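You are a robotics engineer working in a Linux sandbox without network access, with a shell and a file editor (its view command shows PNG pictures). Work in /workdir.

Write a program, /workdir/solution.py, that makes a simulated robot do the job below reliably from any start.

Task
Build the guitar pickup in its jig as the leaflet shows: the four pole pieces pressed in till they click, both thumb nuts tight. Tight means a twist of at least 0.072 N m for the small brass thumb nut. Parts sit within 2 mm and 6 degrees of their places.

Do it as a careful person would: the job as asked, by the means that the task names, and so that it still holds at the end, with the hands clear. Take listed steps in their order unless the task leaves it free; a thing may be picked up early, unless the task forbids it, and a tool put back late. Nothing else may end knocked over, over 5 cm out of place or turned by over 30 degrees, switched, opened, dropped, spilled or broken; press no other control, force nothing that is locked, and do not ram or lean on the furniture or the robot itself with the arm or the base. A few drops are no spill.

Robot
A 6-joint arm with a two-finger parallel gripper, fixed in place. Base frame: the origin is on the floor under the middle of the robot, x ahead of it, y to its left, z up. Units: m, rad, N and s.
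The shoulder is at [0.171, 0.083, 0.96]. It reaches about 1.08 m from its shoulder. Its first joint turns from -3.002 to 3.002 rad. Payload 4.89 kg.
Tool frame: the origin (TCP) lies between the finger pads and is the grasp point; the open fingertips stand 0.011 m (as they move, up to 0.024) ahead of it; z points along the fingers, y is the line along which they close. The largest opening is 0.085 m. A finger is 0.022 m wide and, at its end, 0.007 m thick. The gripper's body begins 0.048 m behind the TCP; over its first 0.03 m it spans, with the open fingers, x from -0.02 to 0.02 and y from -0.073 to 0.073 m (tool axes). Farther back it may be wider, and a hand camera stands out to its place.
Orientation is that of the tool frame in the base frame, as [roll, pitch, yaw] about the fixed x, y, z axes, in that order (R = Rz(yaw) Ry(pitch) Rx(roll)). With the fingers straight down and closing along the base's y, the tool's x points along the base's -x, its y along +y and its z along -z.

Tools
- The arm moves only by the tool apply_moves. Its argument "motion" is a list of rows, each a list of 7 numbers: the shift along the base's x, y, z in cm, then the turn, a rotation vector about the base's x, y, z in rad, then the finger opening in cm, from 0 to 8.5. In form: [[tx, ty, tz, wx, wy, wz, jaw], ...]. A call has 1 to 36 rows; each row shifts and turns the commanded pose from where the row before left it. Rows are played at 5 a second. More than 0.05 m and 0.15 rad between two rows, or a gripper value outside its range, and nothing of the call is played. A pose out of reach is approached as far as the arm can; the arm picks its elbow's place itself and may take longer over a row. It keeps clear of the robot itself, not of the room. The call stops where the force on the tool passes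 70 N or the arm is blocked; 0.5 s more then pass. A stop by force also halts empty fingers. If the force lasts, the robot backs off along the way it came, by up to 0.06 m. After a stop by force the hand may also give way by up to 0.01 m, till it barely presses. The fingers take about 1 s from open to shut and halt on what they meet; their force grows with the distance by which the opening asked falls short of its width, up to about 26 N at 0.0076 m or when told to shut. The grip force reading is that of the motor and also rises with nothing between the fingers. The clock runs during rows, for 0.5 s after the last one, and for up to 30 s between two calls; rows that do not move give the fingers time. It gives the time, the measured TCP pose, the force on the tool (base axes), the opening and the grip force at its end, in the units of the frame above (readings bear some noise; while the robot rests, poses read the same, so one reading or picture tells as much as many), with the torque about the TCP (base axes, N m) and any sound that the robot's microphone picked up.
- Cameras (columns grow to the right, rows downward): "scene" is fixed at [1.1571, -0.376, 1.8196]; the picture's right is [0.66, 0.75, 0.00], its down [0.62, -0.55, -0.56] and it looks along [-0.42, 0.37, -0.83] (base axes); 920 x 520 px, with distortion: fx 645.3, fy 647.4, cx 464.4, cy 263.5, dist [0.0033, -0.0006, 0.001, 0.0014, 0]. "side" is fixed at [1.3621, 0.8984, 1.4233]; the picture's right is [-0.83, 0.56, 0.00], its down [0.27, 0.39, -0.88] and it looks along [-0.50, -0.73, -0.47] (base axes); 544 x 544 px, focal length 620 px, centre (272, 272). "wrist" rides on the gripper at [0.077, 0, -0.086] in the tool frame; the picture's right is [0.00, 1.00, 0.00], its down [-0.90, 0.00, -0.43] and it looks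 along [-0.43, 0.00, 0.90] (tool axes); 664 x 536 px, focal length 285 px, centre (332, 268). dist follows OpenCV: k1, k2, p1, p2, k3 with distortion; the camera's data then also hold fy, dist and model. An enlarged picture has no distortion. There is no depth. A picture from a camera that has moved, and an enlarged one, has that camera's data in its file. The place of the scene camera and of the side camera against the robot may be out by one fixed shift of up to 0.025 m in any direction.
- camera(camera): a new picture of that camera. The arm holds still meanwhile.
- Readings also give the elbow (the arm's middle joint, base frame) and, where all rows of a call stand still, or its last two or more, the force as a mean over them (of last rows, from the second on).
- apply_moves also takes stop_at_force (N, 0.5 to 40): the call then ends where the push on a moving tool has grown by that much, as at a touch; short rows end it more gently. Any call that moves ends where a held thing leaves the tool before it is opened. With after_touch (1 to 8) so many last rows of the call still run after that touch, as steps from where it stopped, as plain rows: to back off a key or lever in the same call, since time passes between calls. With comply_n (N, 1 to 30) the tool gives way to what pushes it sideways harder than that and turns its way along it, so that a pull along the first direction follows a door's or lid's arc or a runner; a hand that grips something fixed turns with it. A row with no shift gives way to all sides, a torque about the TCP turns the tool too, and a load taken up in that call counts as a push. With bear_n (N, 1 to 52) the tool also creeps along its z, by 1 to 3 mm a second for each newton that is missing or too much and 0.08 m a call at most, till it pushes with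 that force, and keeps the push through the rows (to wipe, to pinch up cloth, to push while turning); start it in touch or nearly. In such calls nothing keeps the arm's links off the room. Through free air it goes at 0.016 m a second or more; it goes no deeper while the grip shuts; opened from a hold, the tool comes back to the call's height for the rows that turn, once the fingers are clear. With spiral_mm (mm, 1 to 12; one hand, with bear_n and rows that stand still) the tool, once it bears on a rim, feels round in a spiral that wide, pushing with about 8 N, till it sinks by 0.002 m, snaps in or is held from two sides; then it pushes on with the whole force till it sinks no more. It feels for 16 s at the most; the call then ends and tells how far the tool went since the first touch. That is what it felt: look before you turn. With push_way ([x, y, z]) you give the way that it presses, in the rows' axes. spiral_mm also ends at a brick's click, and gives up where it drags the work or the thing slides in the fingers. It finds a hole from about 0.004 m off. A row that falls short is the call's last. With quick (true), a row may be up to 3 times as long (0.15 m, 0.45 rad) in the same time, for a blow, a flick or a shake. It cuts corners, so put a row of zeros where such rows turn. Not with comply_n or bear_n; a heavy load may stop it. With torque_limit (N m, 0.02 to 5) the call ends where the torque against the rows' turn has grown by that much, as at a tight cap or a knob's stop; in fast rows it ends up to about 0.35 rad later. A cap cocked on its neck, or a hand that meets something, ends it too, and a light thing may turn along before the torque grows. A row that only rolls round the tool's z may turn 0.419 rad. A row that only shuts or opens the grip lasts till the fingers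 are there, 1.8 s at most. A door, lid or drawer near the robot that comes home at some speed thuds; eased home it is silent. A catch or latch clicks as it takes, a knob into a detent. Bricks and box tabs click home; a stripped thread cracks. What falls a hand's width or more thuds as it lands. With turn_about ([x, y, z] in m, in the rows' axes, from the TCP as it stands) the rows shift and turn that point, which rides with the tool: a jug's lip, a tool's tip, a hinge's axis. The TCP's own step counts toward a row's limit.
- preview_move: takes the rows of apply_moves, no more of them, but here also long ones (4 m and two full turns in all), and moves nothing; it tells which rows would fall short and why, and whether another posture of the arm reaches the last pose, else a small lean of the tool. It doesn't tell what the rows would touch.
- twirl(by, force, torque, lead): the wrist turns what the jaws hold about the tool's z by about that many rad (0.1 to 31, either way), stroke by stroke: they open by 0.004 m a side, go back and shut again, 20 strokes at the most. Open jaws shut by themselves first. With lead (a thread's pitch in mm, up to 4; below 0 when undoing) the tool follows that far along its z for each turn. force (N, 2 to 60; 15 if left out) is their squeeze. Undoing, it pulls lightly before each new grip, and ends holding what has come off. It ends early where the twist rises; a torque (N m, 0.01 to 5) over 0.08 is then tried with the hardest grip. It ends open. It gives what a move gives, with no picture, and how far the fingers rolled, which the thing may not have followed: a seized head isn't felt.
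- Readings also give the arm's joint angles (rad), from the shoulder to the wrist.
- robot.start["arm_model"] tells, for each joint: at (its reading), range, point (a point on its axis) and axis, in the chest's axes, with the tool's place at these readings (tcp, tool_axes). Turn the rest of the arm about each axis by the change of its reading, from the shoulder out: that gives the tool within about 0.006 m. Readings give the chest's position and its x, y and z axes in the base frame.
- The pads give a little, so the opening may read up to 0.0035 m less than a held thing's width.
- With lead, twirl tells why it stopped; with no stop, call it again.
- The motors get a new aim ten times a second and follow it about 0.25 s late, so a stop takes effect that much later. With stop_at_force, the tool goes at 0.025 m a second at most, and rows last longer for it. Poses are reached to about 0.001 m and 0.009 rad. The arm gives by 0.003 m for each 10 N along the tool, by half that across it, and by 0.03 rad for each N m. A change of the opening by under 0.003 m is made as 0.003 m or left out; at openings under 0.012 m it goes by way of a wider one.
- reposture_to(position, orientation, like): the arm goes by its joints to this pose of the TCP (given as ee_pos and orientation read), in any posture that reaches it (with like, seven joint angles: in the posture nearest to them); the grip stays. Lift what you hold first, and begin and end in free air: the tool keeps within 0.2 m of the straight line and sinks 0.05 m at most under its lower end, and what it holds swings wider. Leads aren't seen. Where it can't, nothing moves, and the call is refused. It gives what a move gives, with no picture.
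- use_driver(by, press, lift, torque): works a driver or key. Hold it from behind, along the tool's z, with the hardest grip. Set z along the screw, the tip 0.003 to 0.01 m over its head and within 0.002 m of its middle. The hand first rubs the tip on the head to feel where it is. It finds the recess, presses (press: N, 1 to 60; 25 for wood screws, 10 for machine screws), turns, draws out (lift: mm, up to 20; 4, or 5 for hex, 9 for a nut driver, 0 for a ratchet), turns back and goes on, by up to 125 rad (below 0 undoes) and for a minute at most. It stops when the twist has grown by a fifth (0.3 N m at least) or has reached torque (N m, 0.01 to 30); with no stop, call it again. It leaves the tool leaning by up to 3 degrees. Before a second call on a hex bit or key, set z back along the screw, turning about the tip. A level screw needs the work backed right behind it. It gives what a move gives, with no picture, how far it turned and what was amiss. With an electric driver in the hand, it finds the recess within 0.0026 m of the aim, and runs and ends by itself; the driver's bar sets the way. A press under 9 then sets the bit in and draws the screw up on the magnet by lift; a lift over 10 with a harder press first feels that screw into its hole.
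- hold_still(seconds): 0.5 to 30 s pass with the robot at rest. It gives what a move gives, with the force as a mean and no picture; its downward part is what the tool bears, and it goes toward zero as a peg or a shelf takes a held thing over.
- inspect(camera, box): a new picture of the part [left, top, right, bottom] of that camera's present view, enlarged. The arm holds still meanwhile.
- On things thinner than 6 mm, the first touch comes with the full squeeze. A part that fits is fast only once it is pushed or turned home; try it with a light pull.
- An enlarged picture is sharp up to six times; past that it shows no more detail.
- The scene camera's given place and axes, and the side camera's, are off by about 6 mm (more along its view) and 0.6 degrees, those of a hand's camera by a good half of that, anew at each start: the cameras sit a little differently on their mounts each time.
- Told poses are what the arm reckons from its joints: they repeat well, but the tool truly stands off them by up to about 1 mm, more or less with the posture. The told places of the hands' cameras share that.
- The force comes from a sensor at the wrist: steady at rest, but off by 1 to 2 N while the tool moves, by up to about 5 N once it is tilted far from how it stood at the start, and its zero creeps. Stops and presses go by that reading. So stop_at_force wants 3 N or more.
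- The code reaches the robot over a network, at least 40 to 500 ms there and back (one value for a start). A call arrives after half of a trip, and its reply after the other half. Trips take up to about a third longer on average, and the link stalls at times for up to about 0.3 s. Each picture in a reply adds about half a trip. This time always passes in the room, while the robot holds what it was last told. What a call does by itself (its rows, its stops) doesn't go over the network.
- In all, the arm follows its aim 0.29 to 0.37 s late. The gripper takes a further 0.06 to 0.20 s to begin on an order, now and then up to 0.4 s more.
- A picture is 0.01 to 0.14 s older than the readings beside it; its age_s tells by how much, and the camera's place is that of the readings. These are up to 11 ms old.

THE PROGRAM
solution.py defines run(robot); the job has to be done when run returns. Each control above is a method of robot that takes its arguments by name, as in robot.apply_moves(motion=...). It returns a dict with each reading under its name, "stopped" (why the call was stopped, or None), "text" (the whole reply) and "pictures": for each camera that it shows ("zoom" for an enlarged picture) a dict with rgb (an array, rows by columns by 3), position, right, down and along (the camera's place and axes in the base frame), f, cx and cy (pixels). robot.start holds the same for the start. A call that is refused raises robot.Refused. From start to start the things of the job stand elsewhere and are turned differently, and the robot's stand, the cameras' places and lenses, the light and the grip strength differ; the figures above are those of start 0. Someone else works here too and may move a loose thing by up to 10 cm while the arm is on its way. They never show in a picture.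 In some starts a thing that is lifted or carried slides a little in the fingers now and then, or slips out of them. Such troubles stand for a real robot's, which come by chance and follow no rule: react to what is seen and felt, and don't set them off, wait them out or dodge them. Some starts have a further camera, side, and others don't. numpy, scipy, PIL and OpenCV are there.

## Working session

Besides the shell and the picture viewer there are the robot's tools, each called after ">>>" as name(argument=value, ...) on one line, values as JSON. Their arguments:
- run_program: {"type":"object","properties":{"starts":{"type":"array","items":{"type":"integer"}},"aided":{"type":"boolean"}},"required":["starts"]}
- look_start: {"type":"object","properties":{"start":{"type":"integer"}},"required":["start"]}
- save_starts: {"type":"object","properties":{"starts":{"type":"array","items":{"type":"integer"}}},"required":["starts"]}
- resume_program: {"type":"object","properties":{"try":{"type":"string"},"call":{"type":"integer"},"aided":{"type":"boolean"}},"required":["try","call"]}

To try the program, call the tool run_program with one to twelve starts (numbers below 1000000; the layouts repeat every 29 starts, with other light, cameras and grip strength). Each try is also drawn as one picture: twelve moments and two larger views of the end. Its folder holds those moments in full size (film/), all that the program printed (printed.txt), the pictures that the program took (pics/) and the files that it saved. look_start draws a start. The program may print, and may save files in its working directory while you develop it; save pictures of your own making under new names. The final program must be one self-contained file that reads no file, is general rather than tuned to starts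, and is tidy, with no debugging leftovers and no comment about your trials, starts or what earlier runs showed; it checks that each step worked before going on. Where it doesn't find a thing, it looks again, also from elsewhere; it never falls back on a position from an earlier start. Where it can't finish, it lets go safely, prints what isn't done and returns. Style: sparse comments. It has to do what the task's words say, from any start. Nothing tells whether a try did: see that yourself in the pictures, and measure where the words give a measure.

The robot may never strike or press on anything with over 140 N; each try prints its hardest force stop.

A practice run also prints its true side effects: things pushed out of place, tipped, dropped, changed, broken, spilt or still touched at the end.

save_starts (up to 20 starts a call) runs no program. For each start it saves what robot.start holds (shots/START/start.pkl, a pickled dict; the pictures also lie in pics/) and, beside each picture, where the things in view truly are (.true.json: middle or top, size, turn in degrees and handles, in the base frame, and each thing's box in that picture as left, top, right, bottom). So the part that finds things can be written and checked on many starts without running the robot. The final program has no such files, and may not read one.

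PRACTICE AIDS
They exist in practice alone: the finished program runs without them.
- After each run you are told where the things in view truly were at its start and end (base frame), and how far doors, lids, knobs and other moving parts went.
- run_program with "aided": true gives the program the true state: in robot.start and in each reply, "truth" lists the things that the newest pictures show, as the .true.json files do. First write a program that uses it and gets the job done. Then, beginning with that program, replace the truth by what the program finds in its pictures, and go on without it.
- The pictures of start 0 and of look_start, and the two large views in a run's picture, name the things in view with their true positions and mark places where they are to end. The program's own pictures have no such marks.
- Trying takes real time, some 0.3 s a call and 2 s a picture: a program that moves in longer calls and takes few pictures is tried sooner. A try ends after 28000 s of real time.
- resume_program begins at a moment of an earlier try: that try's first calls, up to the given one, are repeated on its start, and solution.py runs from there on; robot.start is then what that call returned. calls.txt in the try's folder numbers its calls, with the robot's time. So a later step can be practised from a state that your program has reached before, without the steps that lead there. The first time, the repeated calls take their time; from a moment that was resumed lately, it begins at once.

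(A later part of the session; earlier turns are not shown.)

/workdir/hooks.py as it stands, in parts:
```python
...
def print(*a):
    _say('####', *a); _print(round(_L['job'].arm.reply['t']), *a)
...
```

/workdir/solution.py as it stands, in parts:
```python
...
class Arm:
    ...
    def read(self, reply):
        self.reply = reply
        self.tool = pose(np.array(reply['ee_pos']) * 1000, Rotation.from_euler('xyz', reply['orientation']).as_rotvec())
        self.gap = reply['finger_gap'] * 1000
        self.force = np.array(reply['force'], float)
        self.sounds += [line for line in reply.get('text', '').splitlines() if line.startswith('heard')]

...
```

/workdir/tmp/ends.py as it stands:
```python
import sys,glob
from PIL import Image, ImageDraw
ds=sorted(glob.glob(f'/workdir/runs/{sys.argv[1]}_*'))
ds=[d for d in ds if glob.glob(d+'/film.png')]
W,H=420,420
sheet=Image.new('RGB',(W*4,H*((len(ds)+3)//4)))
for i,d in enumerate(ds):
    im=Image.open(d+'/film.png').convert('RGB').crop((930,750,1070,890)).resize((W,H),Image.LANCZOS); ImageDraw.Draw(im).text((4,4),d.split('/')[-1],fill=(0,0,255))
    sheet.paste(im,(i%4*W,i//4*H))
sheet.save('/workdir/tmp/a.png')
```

View /workdir/tmp/a.png

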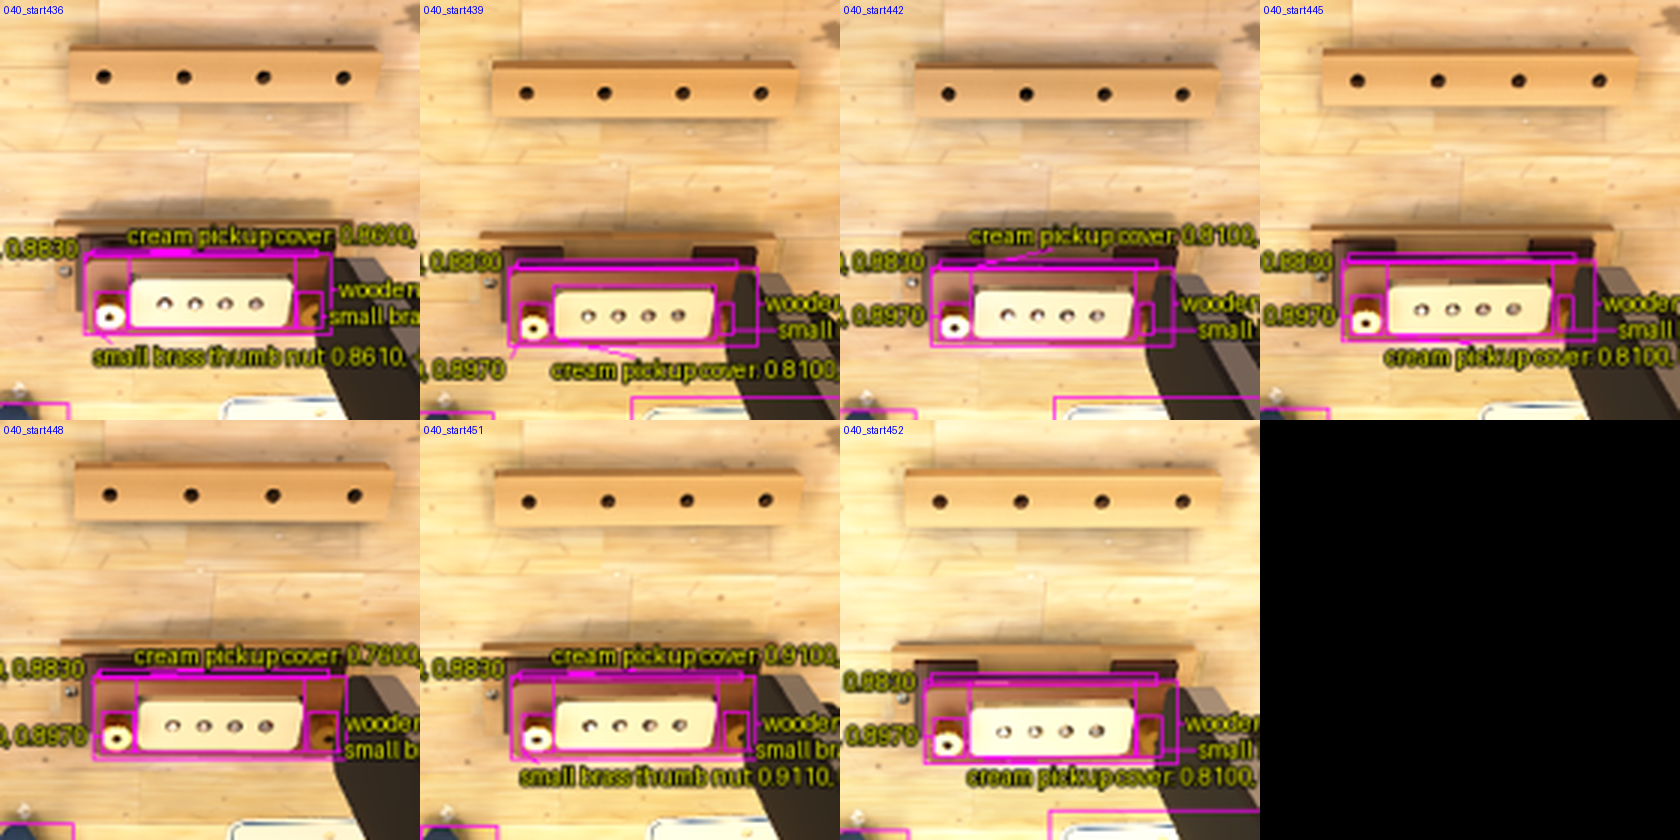

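>>> run_program(starts=[453,455,457,458,460,462,463])

```text
start 453: the program ran to its end; ended at 959 s after 479 calls; force stops 0; side effects: none; picture: runs/041_start453/film.png
truly, at the start (base frame, m): studded base plate middle [0.64, 0.107, 0.875], turned 82.0 degrees; copper coil middle [0.753, 0.152, 0.865], turned -120.0 degrees; red fibre plate middle [0.802, -0.003, 0.873], turned -118.0 degrees; cream pickup cover middle [0.843, 0.128, 0.871], turned -74.0 degrees; wooden mounting ring middle [0.699, -0.187, 0.871], turned -88.0 degrees; steel pole piece middle [0.7, 0.019, 0.877], turned -90.0 degrees; steel pole piece middle [0.7, -0.017, 0.877], turned -90.0 degrees; steel pole piece middle [0.7, -0.053, 0.877], turned -90.0 degrees; steel pole piece middle [0.7, -0.089, 0.877], turned -90.0 degrees; small brass thumb nut middle [0.775, 0.086, 0.867], turned -130.0 degrees; small brass thumb nut middle [0.814, -0.315, 0.867], turned -110.0 degrees; pickup leaflet middle [0.756, 0.421, 0.993], turned -88.0 degrees
truly, at the end (base frame, m): studded base plate middle [0.811, -0.036, 0.883], turned 90.0 degrees; copper coil middle [0.811, -0.036, 0.878], turned -90.0 degrees; red fibre plate middle [0.811, -0.036, 0.885], turned -90.0 degrees; cream pickup cover middle [0.81, -0.035, 0.884], turned -89.0 degrees; wooden mounting ring middle [0.81, -0.036, 0.887], turned -90.0 degrees; steel pole piece middle [0.811, -0.028, 0.882], turned -15.0 degrees; steel pole piece middle [0.811, -0.043, 0.882], turned -15.0 degrees; steel pole piece middle [0.811, -0.058, 0.882], turned -15.0 degrees; steel pole piece middle [0.811, -0.013, 0.882], turned -15.0 degrees; small brass thumb nut middle [0.811, -0.086, 0.897], turned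 -88.0 degrees; small brass thumb nut middle [0.811, 0.014, 0.897], turned -70.0 degrees; cross-head screwdriver middle [1.0, -0.127, 0.872], turned 10.0 degrees; outer bass tuning key middle [0.913, -0.334, 0.896], turned to -0.0 degrees (shut 0.0, open 360.0); outer bass string post middle [0.941, -0.326, 0.923], turned to -0.0 degrees (shut 0.0, open 360.0); outer treble string post middle [0.966, -0.319, 0.923], turned to 0.0 degrees (shut 0.0, open 360.0); inner bass tuning key middle [0.927, -0.382, 0.896], turned to -0.0 degrees (shut 0.0, open 360.0)
truly, parts that move: outer bass string post turns from 0 (shut) to 360 (open) degrees: -0 at the start, -0 to -0 on the way, -0 at the end; outer bass tuning key turns from 0 (shut) to 360 (open) degrees: -0 at the start, -0 to -0 on the way, -0 at the end; outer treble string post turns from 0 (shut) to 360 (open) degrees: 0 at the start, 0 to 0 on the way, 0 at the end; inner bass string post turns from 0 (shut) to 360 (open) degrees: -0 at the start, -0 to -0 on the way, -0 at the end; inner bass tuning key turns from 0 (shut) to 360 (open) degrees: -0 at the start, -0 to -0 on the way, -0 at the end
Trying again: the thumb nut has moved
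The pickup is built.

start 455: the program ran to its end; ended at 969 s after 454 calls; force stops 0; side effects: none; picture: runs/041_start455/film.png
truly, at the start (base frame, m): studded base plate middle [0.847, 0.072, 0.88], turned -124.0 degrees; copper coil middle [0.873, 0.046, 0.865], turned 85.0 degrees; red fibre plate middle [0.876, -0.083, 0.868], turned -32.0 degrees; cream pickup cover middle [0.965, -0.008, 0.871], turned -80.0 degrees; wooden mounting ring middle [0.799, -0.252, 0.868], turned -96.0 degrees; steel pole piece middle [0.8, -0.031, 0.877], turned -90.0 degrees; steel pole piece middle [0.8, -0.067, 0.877], turned -90.0 degrees; steel pole piece middle [0.8, -0.103, 0.877], turned -90.0 degrees; steel pole piece middle [0.8, -0.139, 0.877], turned -90.0 degrees; small brass thumb nut middle [0.757, -0.079, 0.867], turned 26.0 degrees; small brass thumb nut middle [0.958, -0.151, 0.867], turned 116.0 degrees
truly, at the end (base frame, m): studded base plate middle [0.911, -0.086, 0.883], turned -90.0 degrees; copper coil middle [0.911, -0.086, 0.878], turned 90.0 degrees; red fibre plate middle [0.911, -0.086, 0.885], turned -91.0 degrees; cream pickup cover middle [0.91, -0.086, 0.884], turned -90.0 degrees; wooden mounting ring middle [0.91, -0.086, 0.887], turned -90.0 degrees; steel pole piece middle [0.911, -0.078, 0.882], turned -15.0 degrees; steel pole piece middle [0.911, -0.093, 0.882], turned -15.0 degrees; steel pole piece middle [0.911, -0.108, 0.882], turned -15.0 degrees; steel pole piece middle [0.911, -0.063, 0.882], turned -15.0 degrees; small brass thumb nut middle [0.911, -0.036, 0.897], turned 80.0 degrees; small brass thumb nut middle [0.911, -0.136, 0.897], turned -173.0 degrees; cross-head screwdriver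 middle [1.1, -0.177, 0.872], turned 10.0 degrees; outer bass tuning key middle [1.013, -0.384, 0.896], turned to 0.0 degrees (shut 0.0, open 360.0); outer treble tuning key middle [1.093, -0.362, 0.896], turned to -0.0 degrees (shut 0.0, open 360.0); tin face plate middle [1.08, 0.09, 0.86], turned -88.0 degrees
truly, parts that move: outer bass tuning key turns from 0 (shut) to 360 (open) degrees: 0 at the start, 0 to 0 on the way, 0 at the end; inner bass tuning key turns from 0 (shut) to 360 (open) degrees: 0 at the start, 0 to 0 on the way, 0 at the end; outer bass string post turns from 0 (shut) to 360 (open) degrees: 0 at the start, 0 to 0 on the way, 0 at the end; inner bass string post turns from 0 (shut) to 360 (open) degrees: 0 at the start, 0 to 0 on the way, 0 at the end; outer treble tuning key turns from 0 (shut) to 360 (open) degrees: -0 at the start, -0 to -0 on the way, -0 at the end; inner treble tuning key turns from 0 (shut) to 360 (open) degrees: -0 at the start, -0 to -0 on the way, -0 at the end
The pickup is built.

start 457: the program ran to its end; ended at 1153 s after 489 calls; force stops 0; side effects: none; picture: runs/041_start457/film.png
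truly, at the start (base frame, m): studded base plate middle [0.82, 0.05, 0.875], turned 6.0 degrees; copper coil middle [0.7, 0.043, 0.865], turned 161.0 degrees; red fibre plate middle [0.791, -0.068, 0.868], turned 89.0 degrees; cream pickup cover middle [0.791, 0.112, 0.871], turned 174.0 degrees; wooden mounting ring middle [0.623, -0.234, 0.871], turned -91.0 degrees; steel pole piece middle [0.65, -0.031, 0.877], turned -90.0 degrees; steel pole piece middle [0.65, -0.067, 0.877], turned -90.0 degrees; steel pole piece middle [0.65, -0.103, 0.877], turned -90.0 degrees; steel pole piece middle [0.65, -0.139, 0.877], turned -90.0 degrees; small brass thumb nut middle [0.749, -0.354, 0.867], turned -93.0 degrees; small brass thumb nut middle [0.694, -0.02, 0.867], turned 43.0 degrees
truly, at the end (base frame, m): studded base plate middle [0.76, -0.085, 0.883], turned 91.0 degrees; copper coil middle [0.76, -0.086, 0.878], turned -90.0 degrees; red fibre plate middle [0.76, -0.085, 0.885], turned 90.0 degrees; cream pickup cover middle [0.76, -0.085, 0.884], turned -90.0 degrees; wooden mounting ring middle [0.76, -0.084, 0.887], turned -90.0 degrees; steel pole piece middle [0.76, -0.077, 0.882], turned -14.0 degrees; steel pole piece middle [0.76, -0.062, 0.882], turned -14.0 degrees; small brass thumb nut middle [0.759, -0.035, 0.897], turned -51.0 degrees; small brass thumb nut middle [0.76, -0.135, 0.897], turned 89.0 degrees; cross-head screwdriver middle [0.95, -0.177, 0.872], turned 10.0 degrees; outer bass tuning key middle [0.863, -0.384, 0.896], turned to 0.0 degrees (shut 0.0, open 360.0); outer bass string post middle [0.891, -0.376, 0.923], turned to 0.0 degrees (shut 0.0, open 360.0); outer treble string post middle [0.916, -0.369, 0.923], turned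 to -0.0 degrees (shut 0.0, open 360.0); inner bass tuning key middle [0.877, -0.432, 0.896], turned to 0.0 degrees (shut 0.0, open 360.0); outer treble tuning key middle [0.943, -0.361, 0.896], turned to -0.0 degrees (shut 0.0, open 360.0); inner bass string post middle [0.905, -0.424, 0.923], turned to 0.0 degrees (shut 0.0, open 360.0)
truly, parts that move: outer bass string post turns from 0 (shut) to 360 (open) degrees: 0 at the start, 0 to 0 on the way, 0 at the end; outer bass tuning key turns from 0 (shut) to 360 (open) degrees: 0 at the start, 0 to 0 on the way, 0 at the end; outer treble string post turns from 0 (shut) to 360 (open) degrees: -0 at the start, -0 to -0 on the way, -0 at the end; inner bass string post turns from 0 (shut) to 360 (open) degrees: 0 at the start, 0 to 0 on the way, 0 at the end; inner bass tuning key turns from 0 (shut) to 360 (open) degrees: 0 at the start, 0 to 0 on the way, 0 at the end; outer treble tuning key turns from 0 (shut) to 360 (open) degrees: -0 at the start, -0 to -0 on the way, -0 at the end
Trying again: the cover has moved
The pickup is built.

start 458: the program ran to its end; ended at 955 s after 450 calls; force stops 0; side effects: none; picture: runs/041_start458/film.png
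truly, at the start (base frame, m): studded base plate middle [0.93, 0.009, 0.887], turned -142.0 degrees; copper coil middle [0.845, 0.147, 0.865], turned -63.0 degrees; red fibre plate middle [0.876, -0.109, 0.866], turned 93.0 degrees; cream pickup cover middle [0.966, 0.129, 0.871], turned 157.0 degrees; wooden mounting ring middle [0.763, -0.214, 0.87], turned -89.0 degrees; steel pole piece middle [0.8, 0.019, 0.877], turned -90.0 degrees; steel pole piece middle [0.8, -0.017, 0.877], turned -90.0 degrees; steel pole piece middle [0.8, -0.053, 0.877], turned -90.0 degrees; steel pole piece middle [0.8, -0.089, 0.877], turned -90.0 degrees; small brass thumb nut middle [0.955, -0.154, 0.867], turned 139.0 degrees; small brass thumb nut middle [0.954, -0.115, 0.867], turned 169.0 degrees
truly, at the end (base frame, m): studded base plate middle [0.911, -0.036, 0.883], turned -90.0 degrees; copper coil middle [0.911, -0.035, 0.878], turned -91.0 degrees; red fibre plate middle [0.911, -0.036, 0.885], turned 90.0 degrees; cream pickup cover middle [0.911, -0.036, 0.884], turned 90.0 degrees; wooden mounting ring middle [0.911, -0.036, 0.887], turned -90.0 degrees; steel pole piece middle [0.911, -0.028, 0.882], turned -15.0 degrees; steel pole piece middle [0.911, -0.043, 0.882], turned -15.0 degrees; steel pole piece middle [0.911, -0.058, 0.882], turned -15.0 degrees; steel pole piece middle [0.911, -0.013, 0.882], turned -15.0 degrees; small brass thumb nut middle [0.91, 0.014, 0.897], turned -172.0 degrees; small brass thumb nut middle [0.911, -0.086, 0.897], turned -126.0 degrees; cross-head screwdriver middle [1.1, -0.127, 0.872], turned 10.0 degrees; outer bass tuning key middle [1.014, -0.334, 0.896], turned to 0.0 degrees (shut 0.0, open 360.0); inner bass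 tuning key middle [1.027, -0.382, 0.896], turned to 0.0 degrees (shut 0.0, open 360.0); outer treble tuning key middle [1.093, -0.311, 0.896], turned to -0.0 degrees (shut 0.0, open 360.0); tin face plate middle [1.08, 0.14, 0.86], turned -88.0 degrees
truly, parts that move: outer bass tuning key turns from 0 (shut) to 360 (open) degrees: 0 at the start, 0 to 0 on the way, 0 at the end; inner bass tuning key turns from 0 (shut) to 360 (open) degrees: 0 at the start, 0 to 0 on the way, 0 at the end; outer bass string post turns from 0 (shut) to 360 (open) degrees: 0 at the start, 0 to 0 on the way, 0 at the end; outer treble tuning key turns from 0 (shut) to 360 (open) degrees: -0 at the start, -0 to -0 on the way, -0 at the end; inner treble tuning key turns from 0 (shut) to 360 (open) degrees: -0 at the start, -0 to -0 on the way, -0 at the end
The pickup is built.

start 460: the program ran to its end; ended at 914 s after 461 calls; force stops 0; side effects: none; picture: runs/041_start460/film.png
truly, at the start (base frame, m): studded base plate middle [0.648, 0.11, 0.885], turned 127.0 degrees; copper coil middle [0.718, 0.095, 0.865], turned -91.0 degrees; red fibre plate middle [0.748, -0.002, 0.873], turned -125.0 degrees; cream pickup cover middle [0.82, 0.105, 0.871], turned 103.0 degrees; wooden mounting ring middle [0.612, -0.187, 0.87], turned -85.0 degrees; steel pole piece middle [0.65, 0.019, 0.877], turned -90.0 degrees; steel pole piece middle [0.65, -0.017, 0.877], turned -90.0 degrees; steel pole piece middle [0.65, -0.053, 0.877], turned -90.0 degrees; steel pole piece middle [0.65, -0.089, 0.877], turned -90.0 degrees; small brass thumb nut middle [0.683, -0.138, 0.867], turned 161.0 degrees; small brass thumb nut middle [0.757, 0.095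, 0.867], turned 29.0 degrees; pickup leaflet middle [0.678, 0.392, 0.993], turned -90.0 degrees
truly, at the end (base frame, m): studded base plate middle [0.76, -0.035, 0.883], turned 90.0 degrees; copper coil middle [0.761, -0.034, 0.878], turned -90.0 degrees; red fibre plate middle [0.761, -0.035, 0.885], turned -90.0 degrees; cream pickup cover middle [0.761, -0.034, 0.884], turned 90.0 degrees; wooden mounting ring middle [0.76, -0.034, 0.887], turned -90.0 degrees; steel pole piece middle [0.76, -0.027, 0.882], turned -15.0 degrees; steel pole piece middle [0.76, -0.042, 0.882], turned -15.0 degrees; steel pole piece middle [0.76, -0.057, 0.882], turned -15.0 degrees; steel pole piece middle [0.76, -0.012, 0.882], turned -15.0 degrees; small brass thumb nut middle [0.761, -0.085, 0.897], turned -161.0 degrees; small brass thumb nut middle [0.76, 0.015, 0.897], turned 84.0 degrees; cross-head screwdriver middle [0.95, -0.127, 0.872], turned 10.0 degrees; outer bass tuning key middle [0.863, -0.334, 0.896], turned to -0.0 degrees (shut 0.0, open 360.0); outer bass string post middle [0.891, -0.326, 0.923], turned to -0.0 degrees (shut 0.0, open 360.0); outer treble string post middle [0.916, -0.319, 0.923], turned to 0.0 degrees (shut 0.0, open 360.0); outer treble tuning key middle [0.943, -0.311, 0.896], turned to 0.0 degrees (shut 0.0, open 360.0)
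truly, parts that move: outer bass string post turns from 0 (shut) to 360 (open) degrees: -0 at the start, -0 to -0 on the way, -0 at the end; outer bass tuning key turns from 0 (shut) to 360 (open) degrees: -0 at the start, -0 to -0 on the way, -0 at the end; outer treble string post turns from 0 (shut) to 360 (open) degrees: 0 at the start, 0 to 0 on the way, 0 at the end; inner bass string post turns from 0 (shut) to 360 (open) degrees: -0 at the start, -0 to -0 on the way, -0 at the end; inner treble string post turns from 0 (shut) to 360 (open) degrees: 0 at the start, 0 to 0 on the way, 0 at the end; inner bass tuning key turns from 0 (shut) to 360 (open) degrees: -0 at the start, -0 to -0 on the way, -0 at the end; outer treble tuning key turns from 0 (shut) to 360 (open) degrees: 0 at the start, 0 to 0 on the way, 0 at the end
The pickup is built.

start 462: the program ran to its end; ended at 935 s after 492 calls; force stops 0; side effects: none; picture: runs/041_start462/film.png
truly, at the start (base frame, m): studded base plate middle [0.748, 0.256, 0.885], turned 53.0 degrees; copper coil middle [0.793, 0.189, 0.865], turned 67.0 degrees; red fibre plate middle [0.797, 0.163, 0.872], turned 103.0 degrees; cream pickup cover middle [0.881, 0.239, 0.871], turned 115.0 degrees; wooden mounting ring middle [0.747, -0.094, 0.869], turned -85.0 degrees; steel pole piece middle [0.75, 0.169, 0.877], turned -90.0 degrees; steel pole piece middle [0.75, 0.133, 0.877], turned -90.0 degrees; steel pole piece middle [0.75, 0.097, 0.877], turned -90.0 degrees; steel pole piece middle [0.75, 0.061, 0.877], turned -90.0 degrees; small brass thumb nut middle [0.904, -0.053, 0.867], turned -100.0 degrees; small brass thumb nut middle [0.676, -0.089, 0.867], turned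 18.0 degrees
truly, at the end (base frame, m): studded base plate middle [0.86, 0.115, 0.883], turned 91.0 degrees; copper coil middle [0.86, 0.116, 0.878], turned 92.0 degrees; red fibre plate middle [0.86, 0.115, 0.885], turned 91.0 degrees; cream pickup cover middle [0.86, 0.115, 0.884], turned 91.0 degrees; wooden mounting ring middle [0.86, 0.115, 0.887], turned -89.0 degrees; steel pole piece middle [0.86, 0.123, 0.882], turned -14.0 degrees; steel pole piece middle [0.86, 0.108, 0.882], turned -14.0 degrees; steel pole piece middle [0.86, 0.093, 0.882], turned -14.0 degrees; steel pole piece middle [0.86, 0.138, 0.882], turned -15.0 degrees; small brass thumb nut middle [0.861, 0.065, 0.897], turned -52.0 degrees; small brass thumb nut middle [0.86, 0.165, 0.897], turned 61.0 degrees; cross-head screwdriver middle [1.05, 0.023, 0.872], turned 10.0 degrees; outer treble tuning key middle [1.043, -0.161, 0.896], turned to 0.0 degrees (shut 0.0, open 360.0); tin face plate middle [1.03, 0.29, 0.86], turned -88.0 degrees
truly, parts that move: outer bass tuning key turns from 0 (shut) to 360 (open) degrees: -0 at the start, -0 to -0 on the way, -0 at the end; inner bass tuning key turns from 0 (shut) to 360 (open) degrees: -0 at the start, -0 to -0 on the way, -0 at the end; outer treble string post turns from 0 (shut) to 360 (open) degrees: 0 at the start, 0 to 0 on the way, 0 at the end; outer bass string post turns from 0 (shut) to 360 (open) degrees: -0 at the start, -0 to -0 on the way, -0 at the end; inner bass string post turns from 0 (shut) to 360 (open) degrees: -0 at the start, -0 to -0 on the way, -0 at the end; outer treble tuning key turns from 0 (shut) to 360 (open) degrees: 0 at the start, 0 to 0 on the way, 0 at the end; inner treble tuning key turns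 from 0 (shut) to 360 (open) degrees: 0 at the start, 0 to 0 on the way, 0 at the end
The pickup is built.

start 463: the program ran to its end; ended at 890 s after 450 calls; force stops 0; side effects: none; picture: runs/041_start463/film.png
truly, at the start (base frame, m): studded base plate middle [0.853, 0.11, 0.884], turned 144.0 degrees; copper coil middle [0.764, 0.183, 0.865], turned -176.0 degrees; red fibre plate middle [0.766, -0.079, 0.871], turned -52.0 degrees; cream pickup cover middle [0.873, 0.209, 0.871], turned 18.0 degrees; wooden mounting ring middle [0.668, -0.111, 0.868], turned -93.0 degrees; steel pole piece middle [0.7, 0.119, 0.877], turned -90.0 degrees; steel pole piece middle [0.7, 0.083, 0.877], turned -90.0 degrees; steel pole piece middle [0.7, 0.047, 0.877], turned -90.0 degrees; steel pole piece middle [0.7, 0.011, 0.877], turned -90.0 degrees; small brass thumb nut middle [0.763, 0.139, 0.867], turned -132.0 degrees; small brass thumb nut middle [0.756, 0.044, 0.867], turned 96.0 degrees
truly, at the end (base frame, m): studded base plate middle [0.81, 0.065, 0.883], turned -90.0 degrees; copper coil middle [0.81, 0.065, 0.878], turned -89.0 degrees; red fibre plate middle [0.81, 0.065, 0.885], turned 91.0 degrees; cream pickup cover middle [0.81, 0.065, 0.884], turned 90.0 degrees; wooden mounting ring middle [0.81, 0.065, 0.887], turned -90.0 degrees; steel pole piece middle [0.81, 0.072, 0.882], turned -14.0 degrees; steel pole piece middle [0.81, 0.057, 0.882], turned -15.0 degrees; steel pole piece middle [0.81, 0.042, 0.882], turned -15.0 degrees; steel pole piece middle [0.81, 0.087, 0.882], turned -14.0 degrees; small brass thumb nut middle [0.81, 0.115, 0.897], turned -73.0 degrees; small brass thumb nut middle [0.811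, 0.015, 0.897], turned 150.0 degrees; cross-head screwdriver middle [1.0, -0.027, 0.872], turned 10.0 degrees; inner bass tuning key middle [0.927, -0.282, 0.896], turned to -0.0 degrees (shut 0.0, open 360.0); outer treble tuning key middle [0.993, -0.211, 0.896], turned to 0.0 degrees (shut 0.0, open 360.0); tin face plate middle [0.98, 0.24, 0.86], turned -88.0 degrees
truly, parts that move: outer bass tuning key turns from 0 (shut) to 360 (open) degrees: -0 at the start, -0 to -0 on the way, -0 at the end; inner bass tuning key turns from 0 (shut) to 360 (open) degrees: -0 at the start, -0 to -0 on the way, -0 at the end; outer treble tuning key turns from 0 (shut) to 360 (open) degrees: 0 at the start, 0 to 0 on the way, 0 at the end; outer bass string post turns from 0 (shut) to 360 (open) degrees: -0 at the start, -0 to -0 on the way, -0 at the end; inner bass string post turns from 0 (shut) to 360 (open) degrees: -0 at the start, -0 to -0 on the way, -0 at the end; outer treble string post turns from 0 (shut) to 360 (open) degrees: 0 at the start, 0 to 0 on the way, 0 at the end
Trying again: the part slipped out of the fingers
The pickup is built.
```

```bash
cd /workdir && python tmp/ends.py 041 && md5sum solution.py runs/04[01]_*/solution.py | cut -c1-32 | sort | uniq -c; for d in runs/04[01]_*; do echo "$d: $(grep -c twirl $d/calls.txt) twirls; $(tr '\n' '|' < $d/printed.txt)"; done
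```

```text
     15 9aa463b7af95d4ad80d184a2f64e339a
runs/040_start436: 10 twirls; The pickup is built.|
runs/040_start439: 10 twirls; Trying again: the coil has moved|Trying again: the part slipped out of the fingers|Trying again: the part slipped out of the fingers|Trying again: the part slipped out of the fingers|The pickup is built.|
runs/040_start442: 10 twirls; The pickup is built.|
runs/040_start445: 10 twirls; The pickup is built.|
runs/040_start448: 10 twirls; The pickup is built.|
runs/040_start451: 10 twirls; The pickup is built.|
runs/040_start452: 10 twirls; The pickup is built.|
runs/041_start453: 10 twirls; Trying again: the thumb nut has moved|The pickup is built.|
runs/041_start455: 10 twirls; The pickup is built.|
runs/041_start457: 10 twirls; Trying again: the cover has moved|The pickup is built.|
runs/041_start458: 10 twirls; The pickup is built.|
runs/041_start460: 10 twirls; The pickup is built.|
runs/041_start462: 10 twirls; The pickup is built.|
runs/041_start463: 10 twirls; Trying again: the part slipped out of the fingers|The pickup is built.|
```

View /workdir/tmp/a.png

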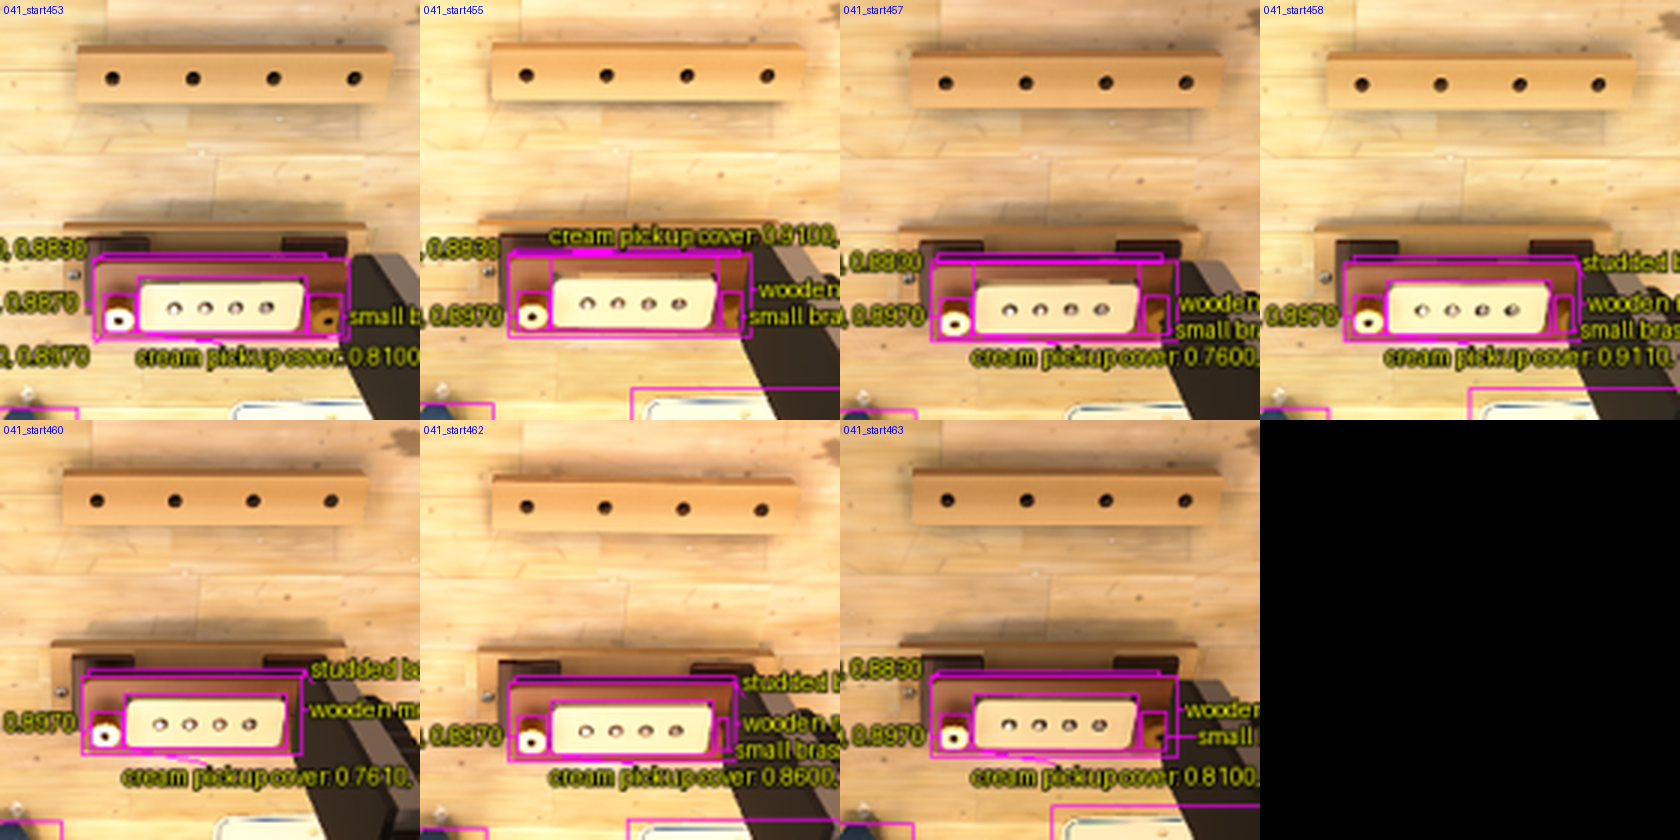

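```bash
cd /workdir && python - <<'E'
import ast,re,collections
s=open('solution.py').read(); t=ast.parse(s)
words=collections.Counter(re.findall(r'[A-Za-z_]\w*',s))
names=[n.name for n in ast.walk(t) if isinstance(n,(ast.FunctionDef,ast.ClassDef))]
names+=[x.id for n in t.body if isinstance(n,ast.Assign) for g in n.targets for x in ast.walk(g) if isinstance(x,ast.Name)]
names+=[(a.asname or a.name) for n in t.body if isinstance(n,(ast.Import,ast.ImportFrom)) for a in n.names]
print('used once only:',[n for n in names if words[n]<2])
E
grep -n -E "open\(|imread|imwrite|pickle|np\.(load|save)|truth|sleep" solution.py; grep -n "print(" solution.py; for d in runs/04[01]_*; do awk '/twirl/{ if (p && $1-p>20) {printf "%d+", n; n=0}; n++; p=$1 } END{printf "%d ", n}' $d/calls.txt; done; echo; md5sum solution.py
```

```text
used once only: []
1246:def footprint(tool, wide):
1288:        return sum(2.5 * np.maximum(1 - cdist(places, footprint(tool, wide)).min(1) / 20, 0).sum() for places in self.blocked)
1661:            self.blocked.append(footprint(grip.tool, grip.wide))
2003:                print('Trying again:', trouble)
2023:        print('The pickup is built.')
2025:        print(f'Stopped: {reason}. Not fitted:', ', '.join(NAMES[kind] for kind, _ in STEPS[len(job.stack):]))
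2029:        print('The arm could not withdraw:', reason)
5+5 5+5 5+5 5+5 5+5 5+5 5+5 5+5 5+5 5+5 5+5 5+5 5+5 5+5 
9aa463b7af95d4ad80d184a2f64e339a  solution.py
```

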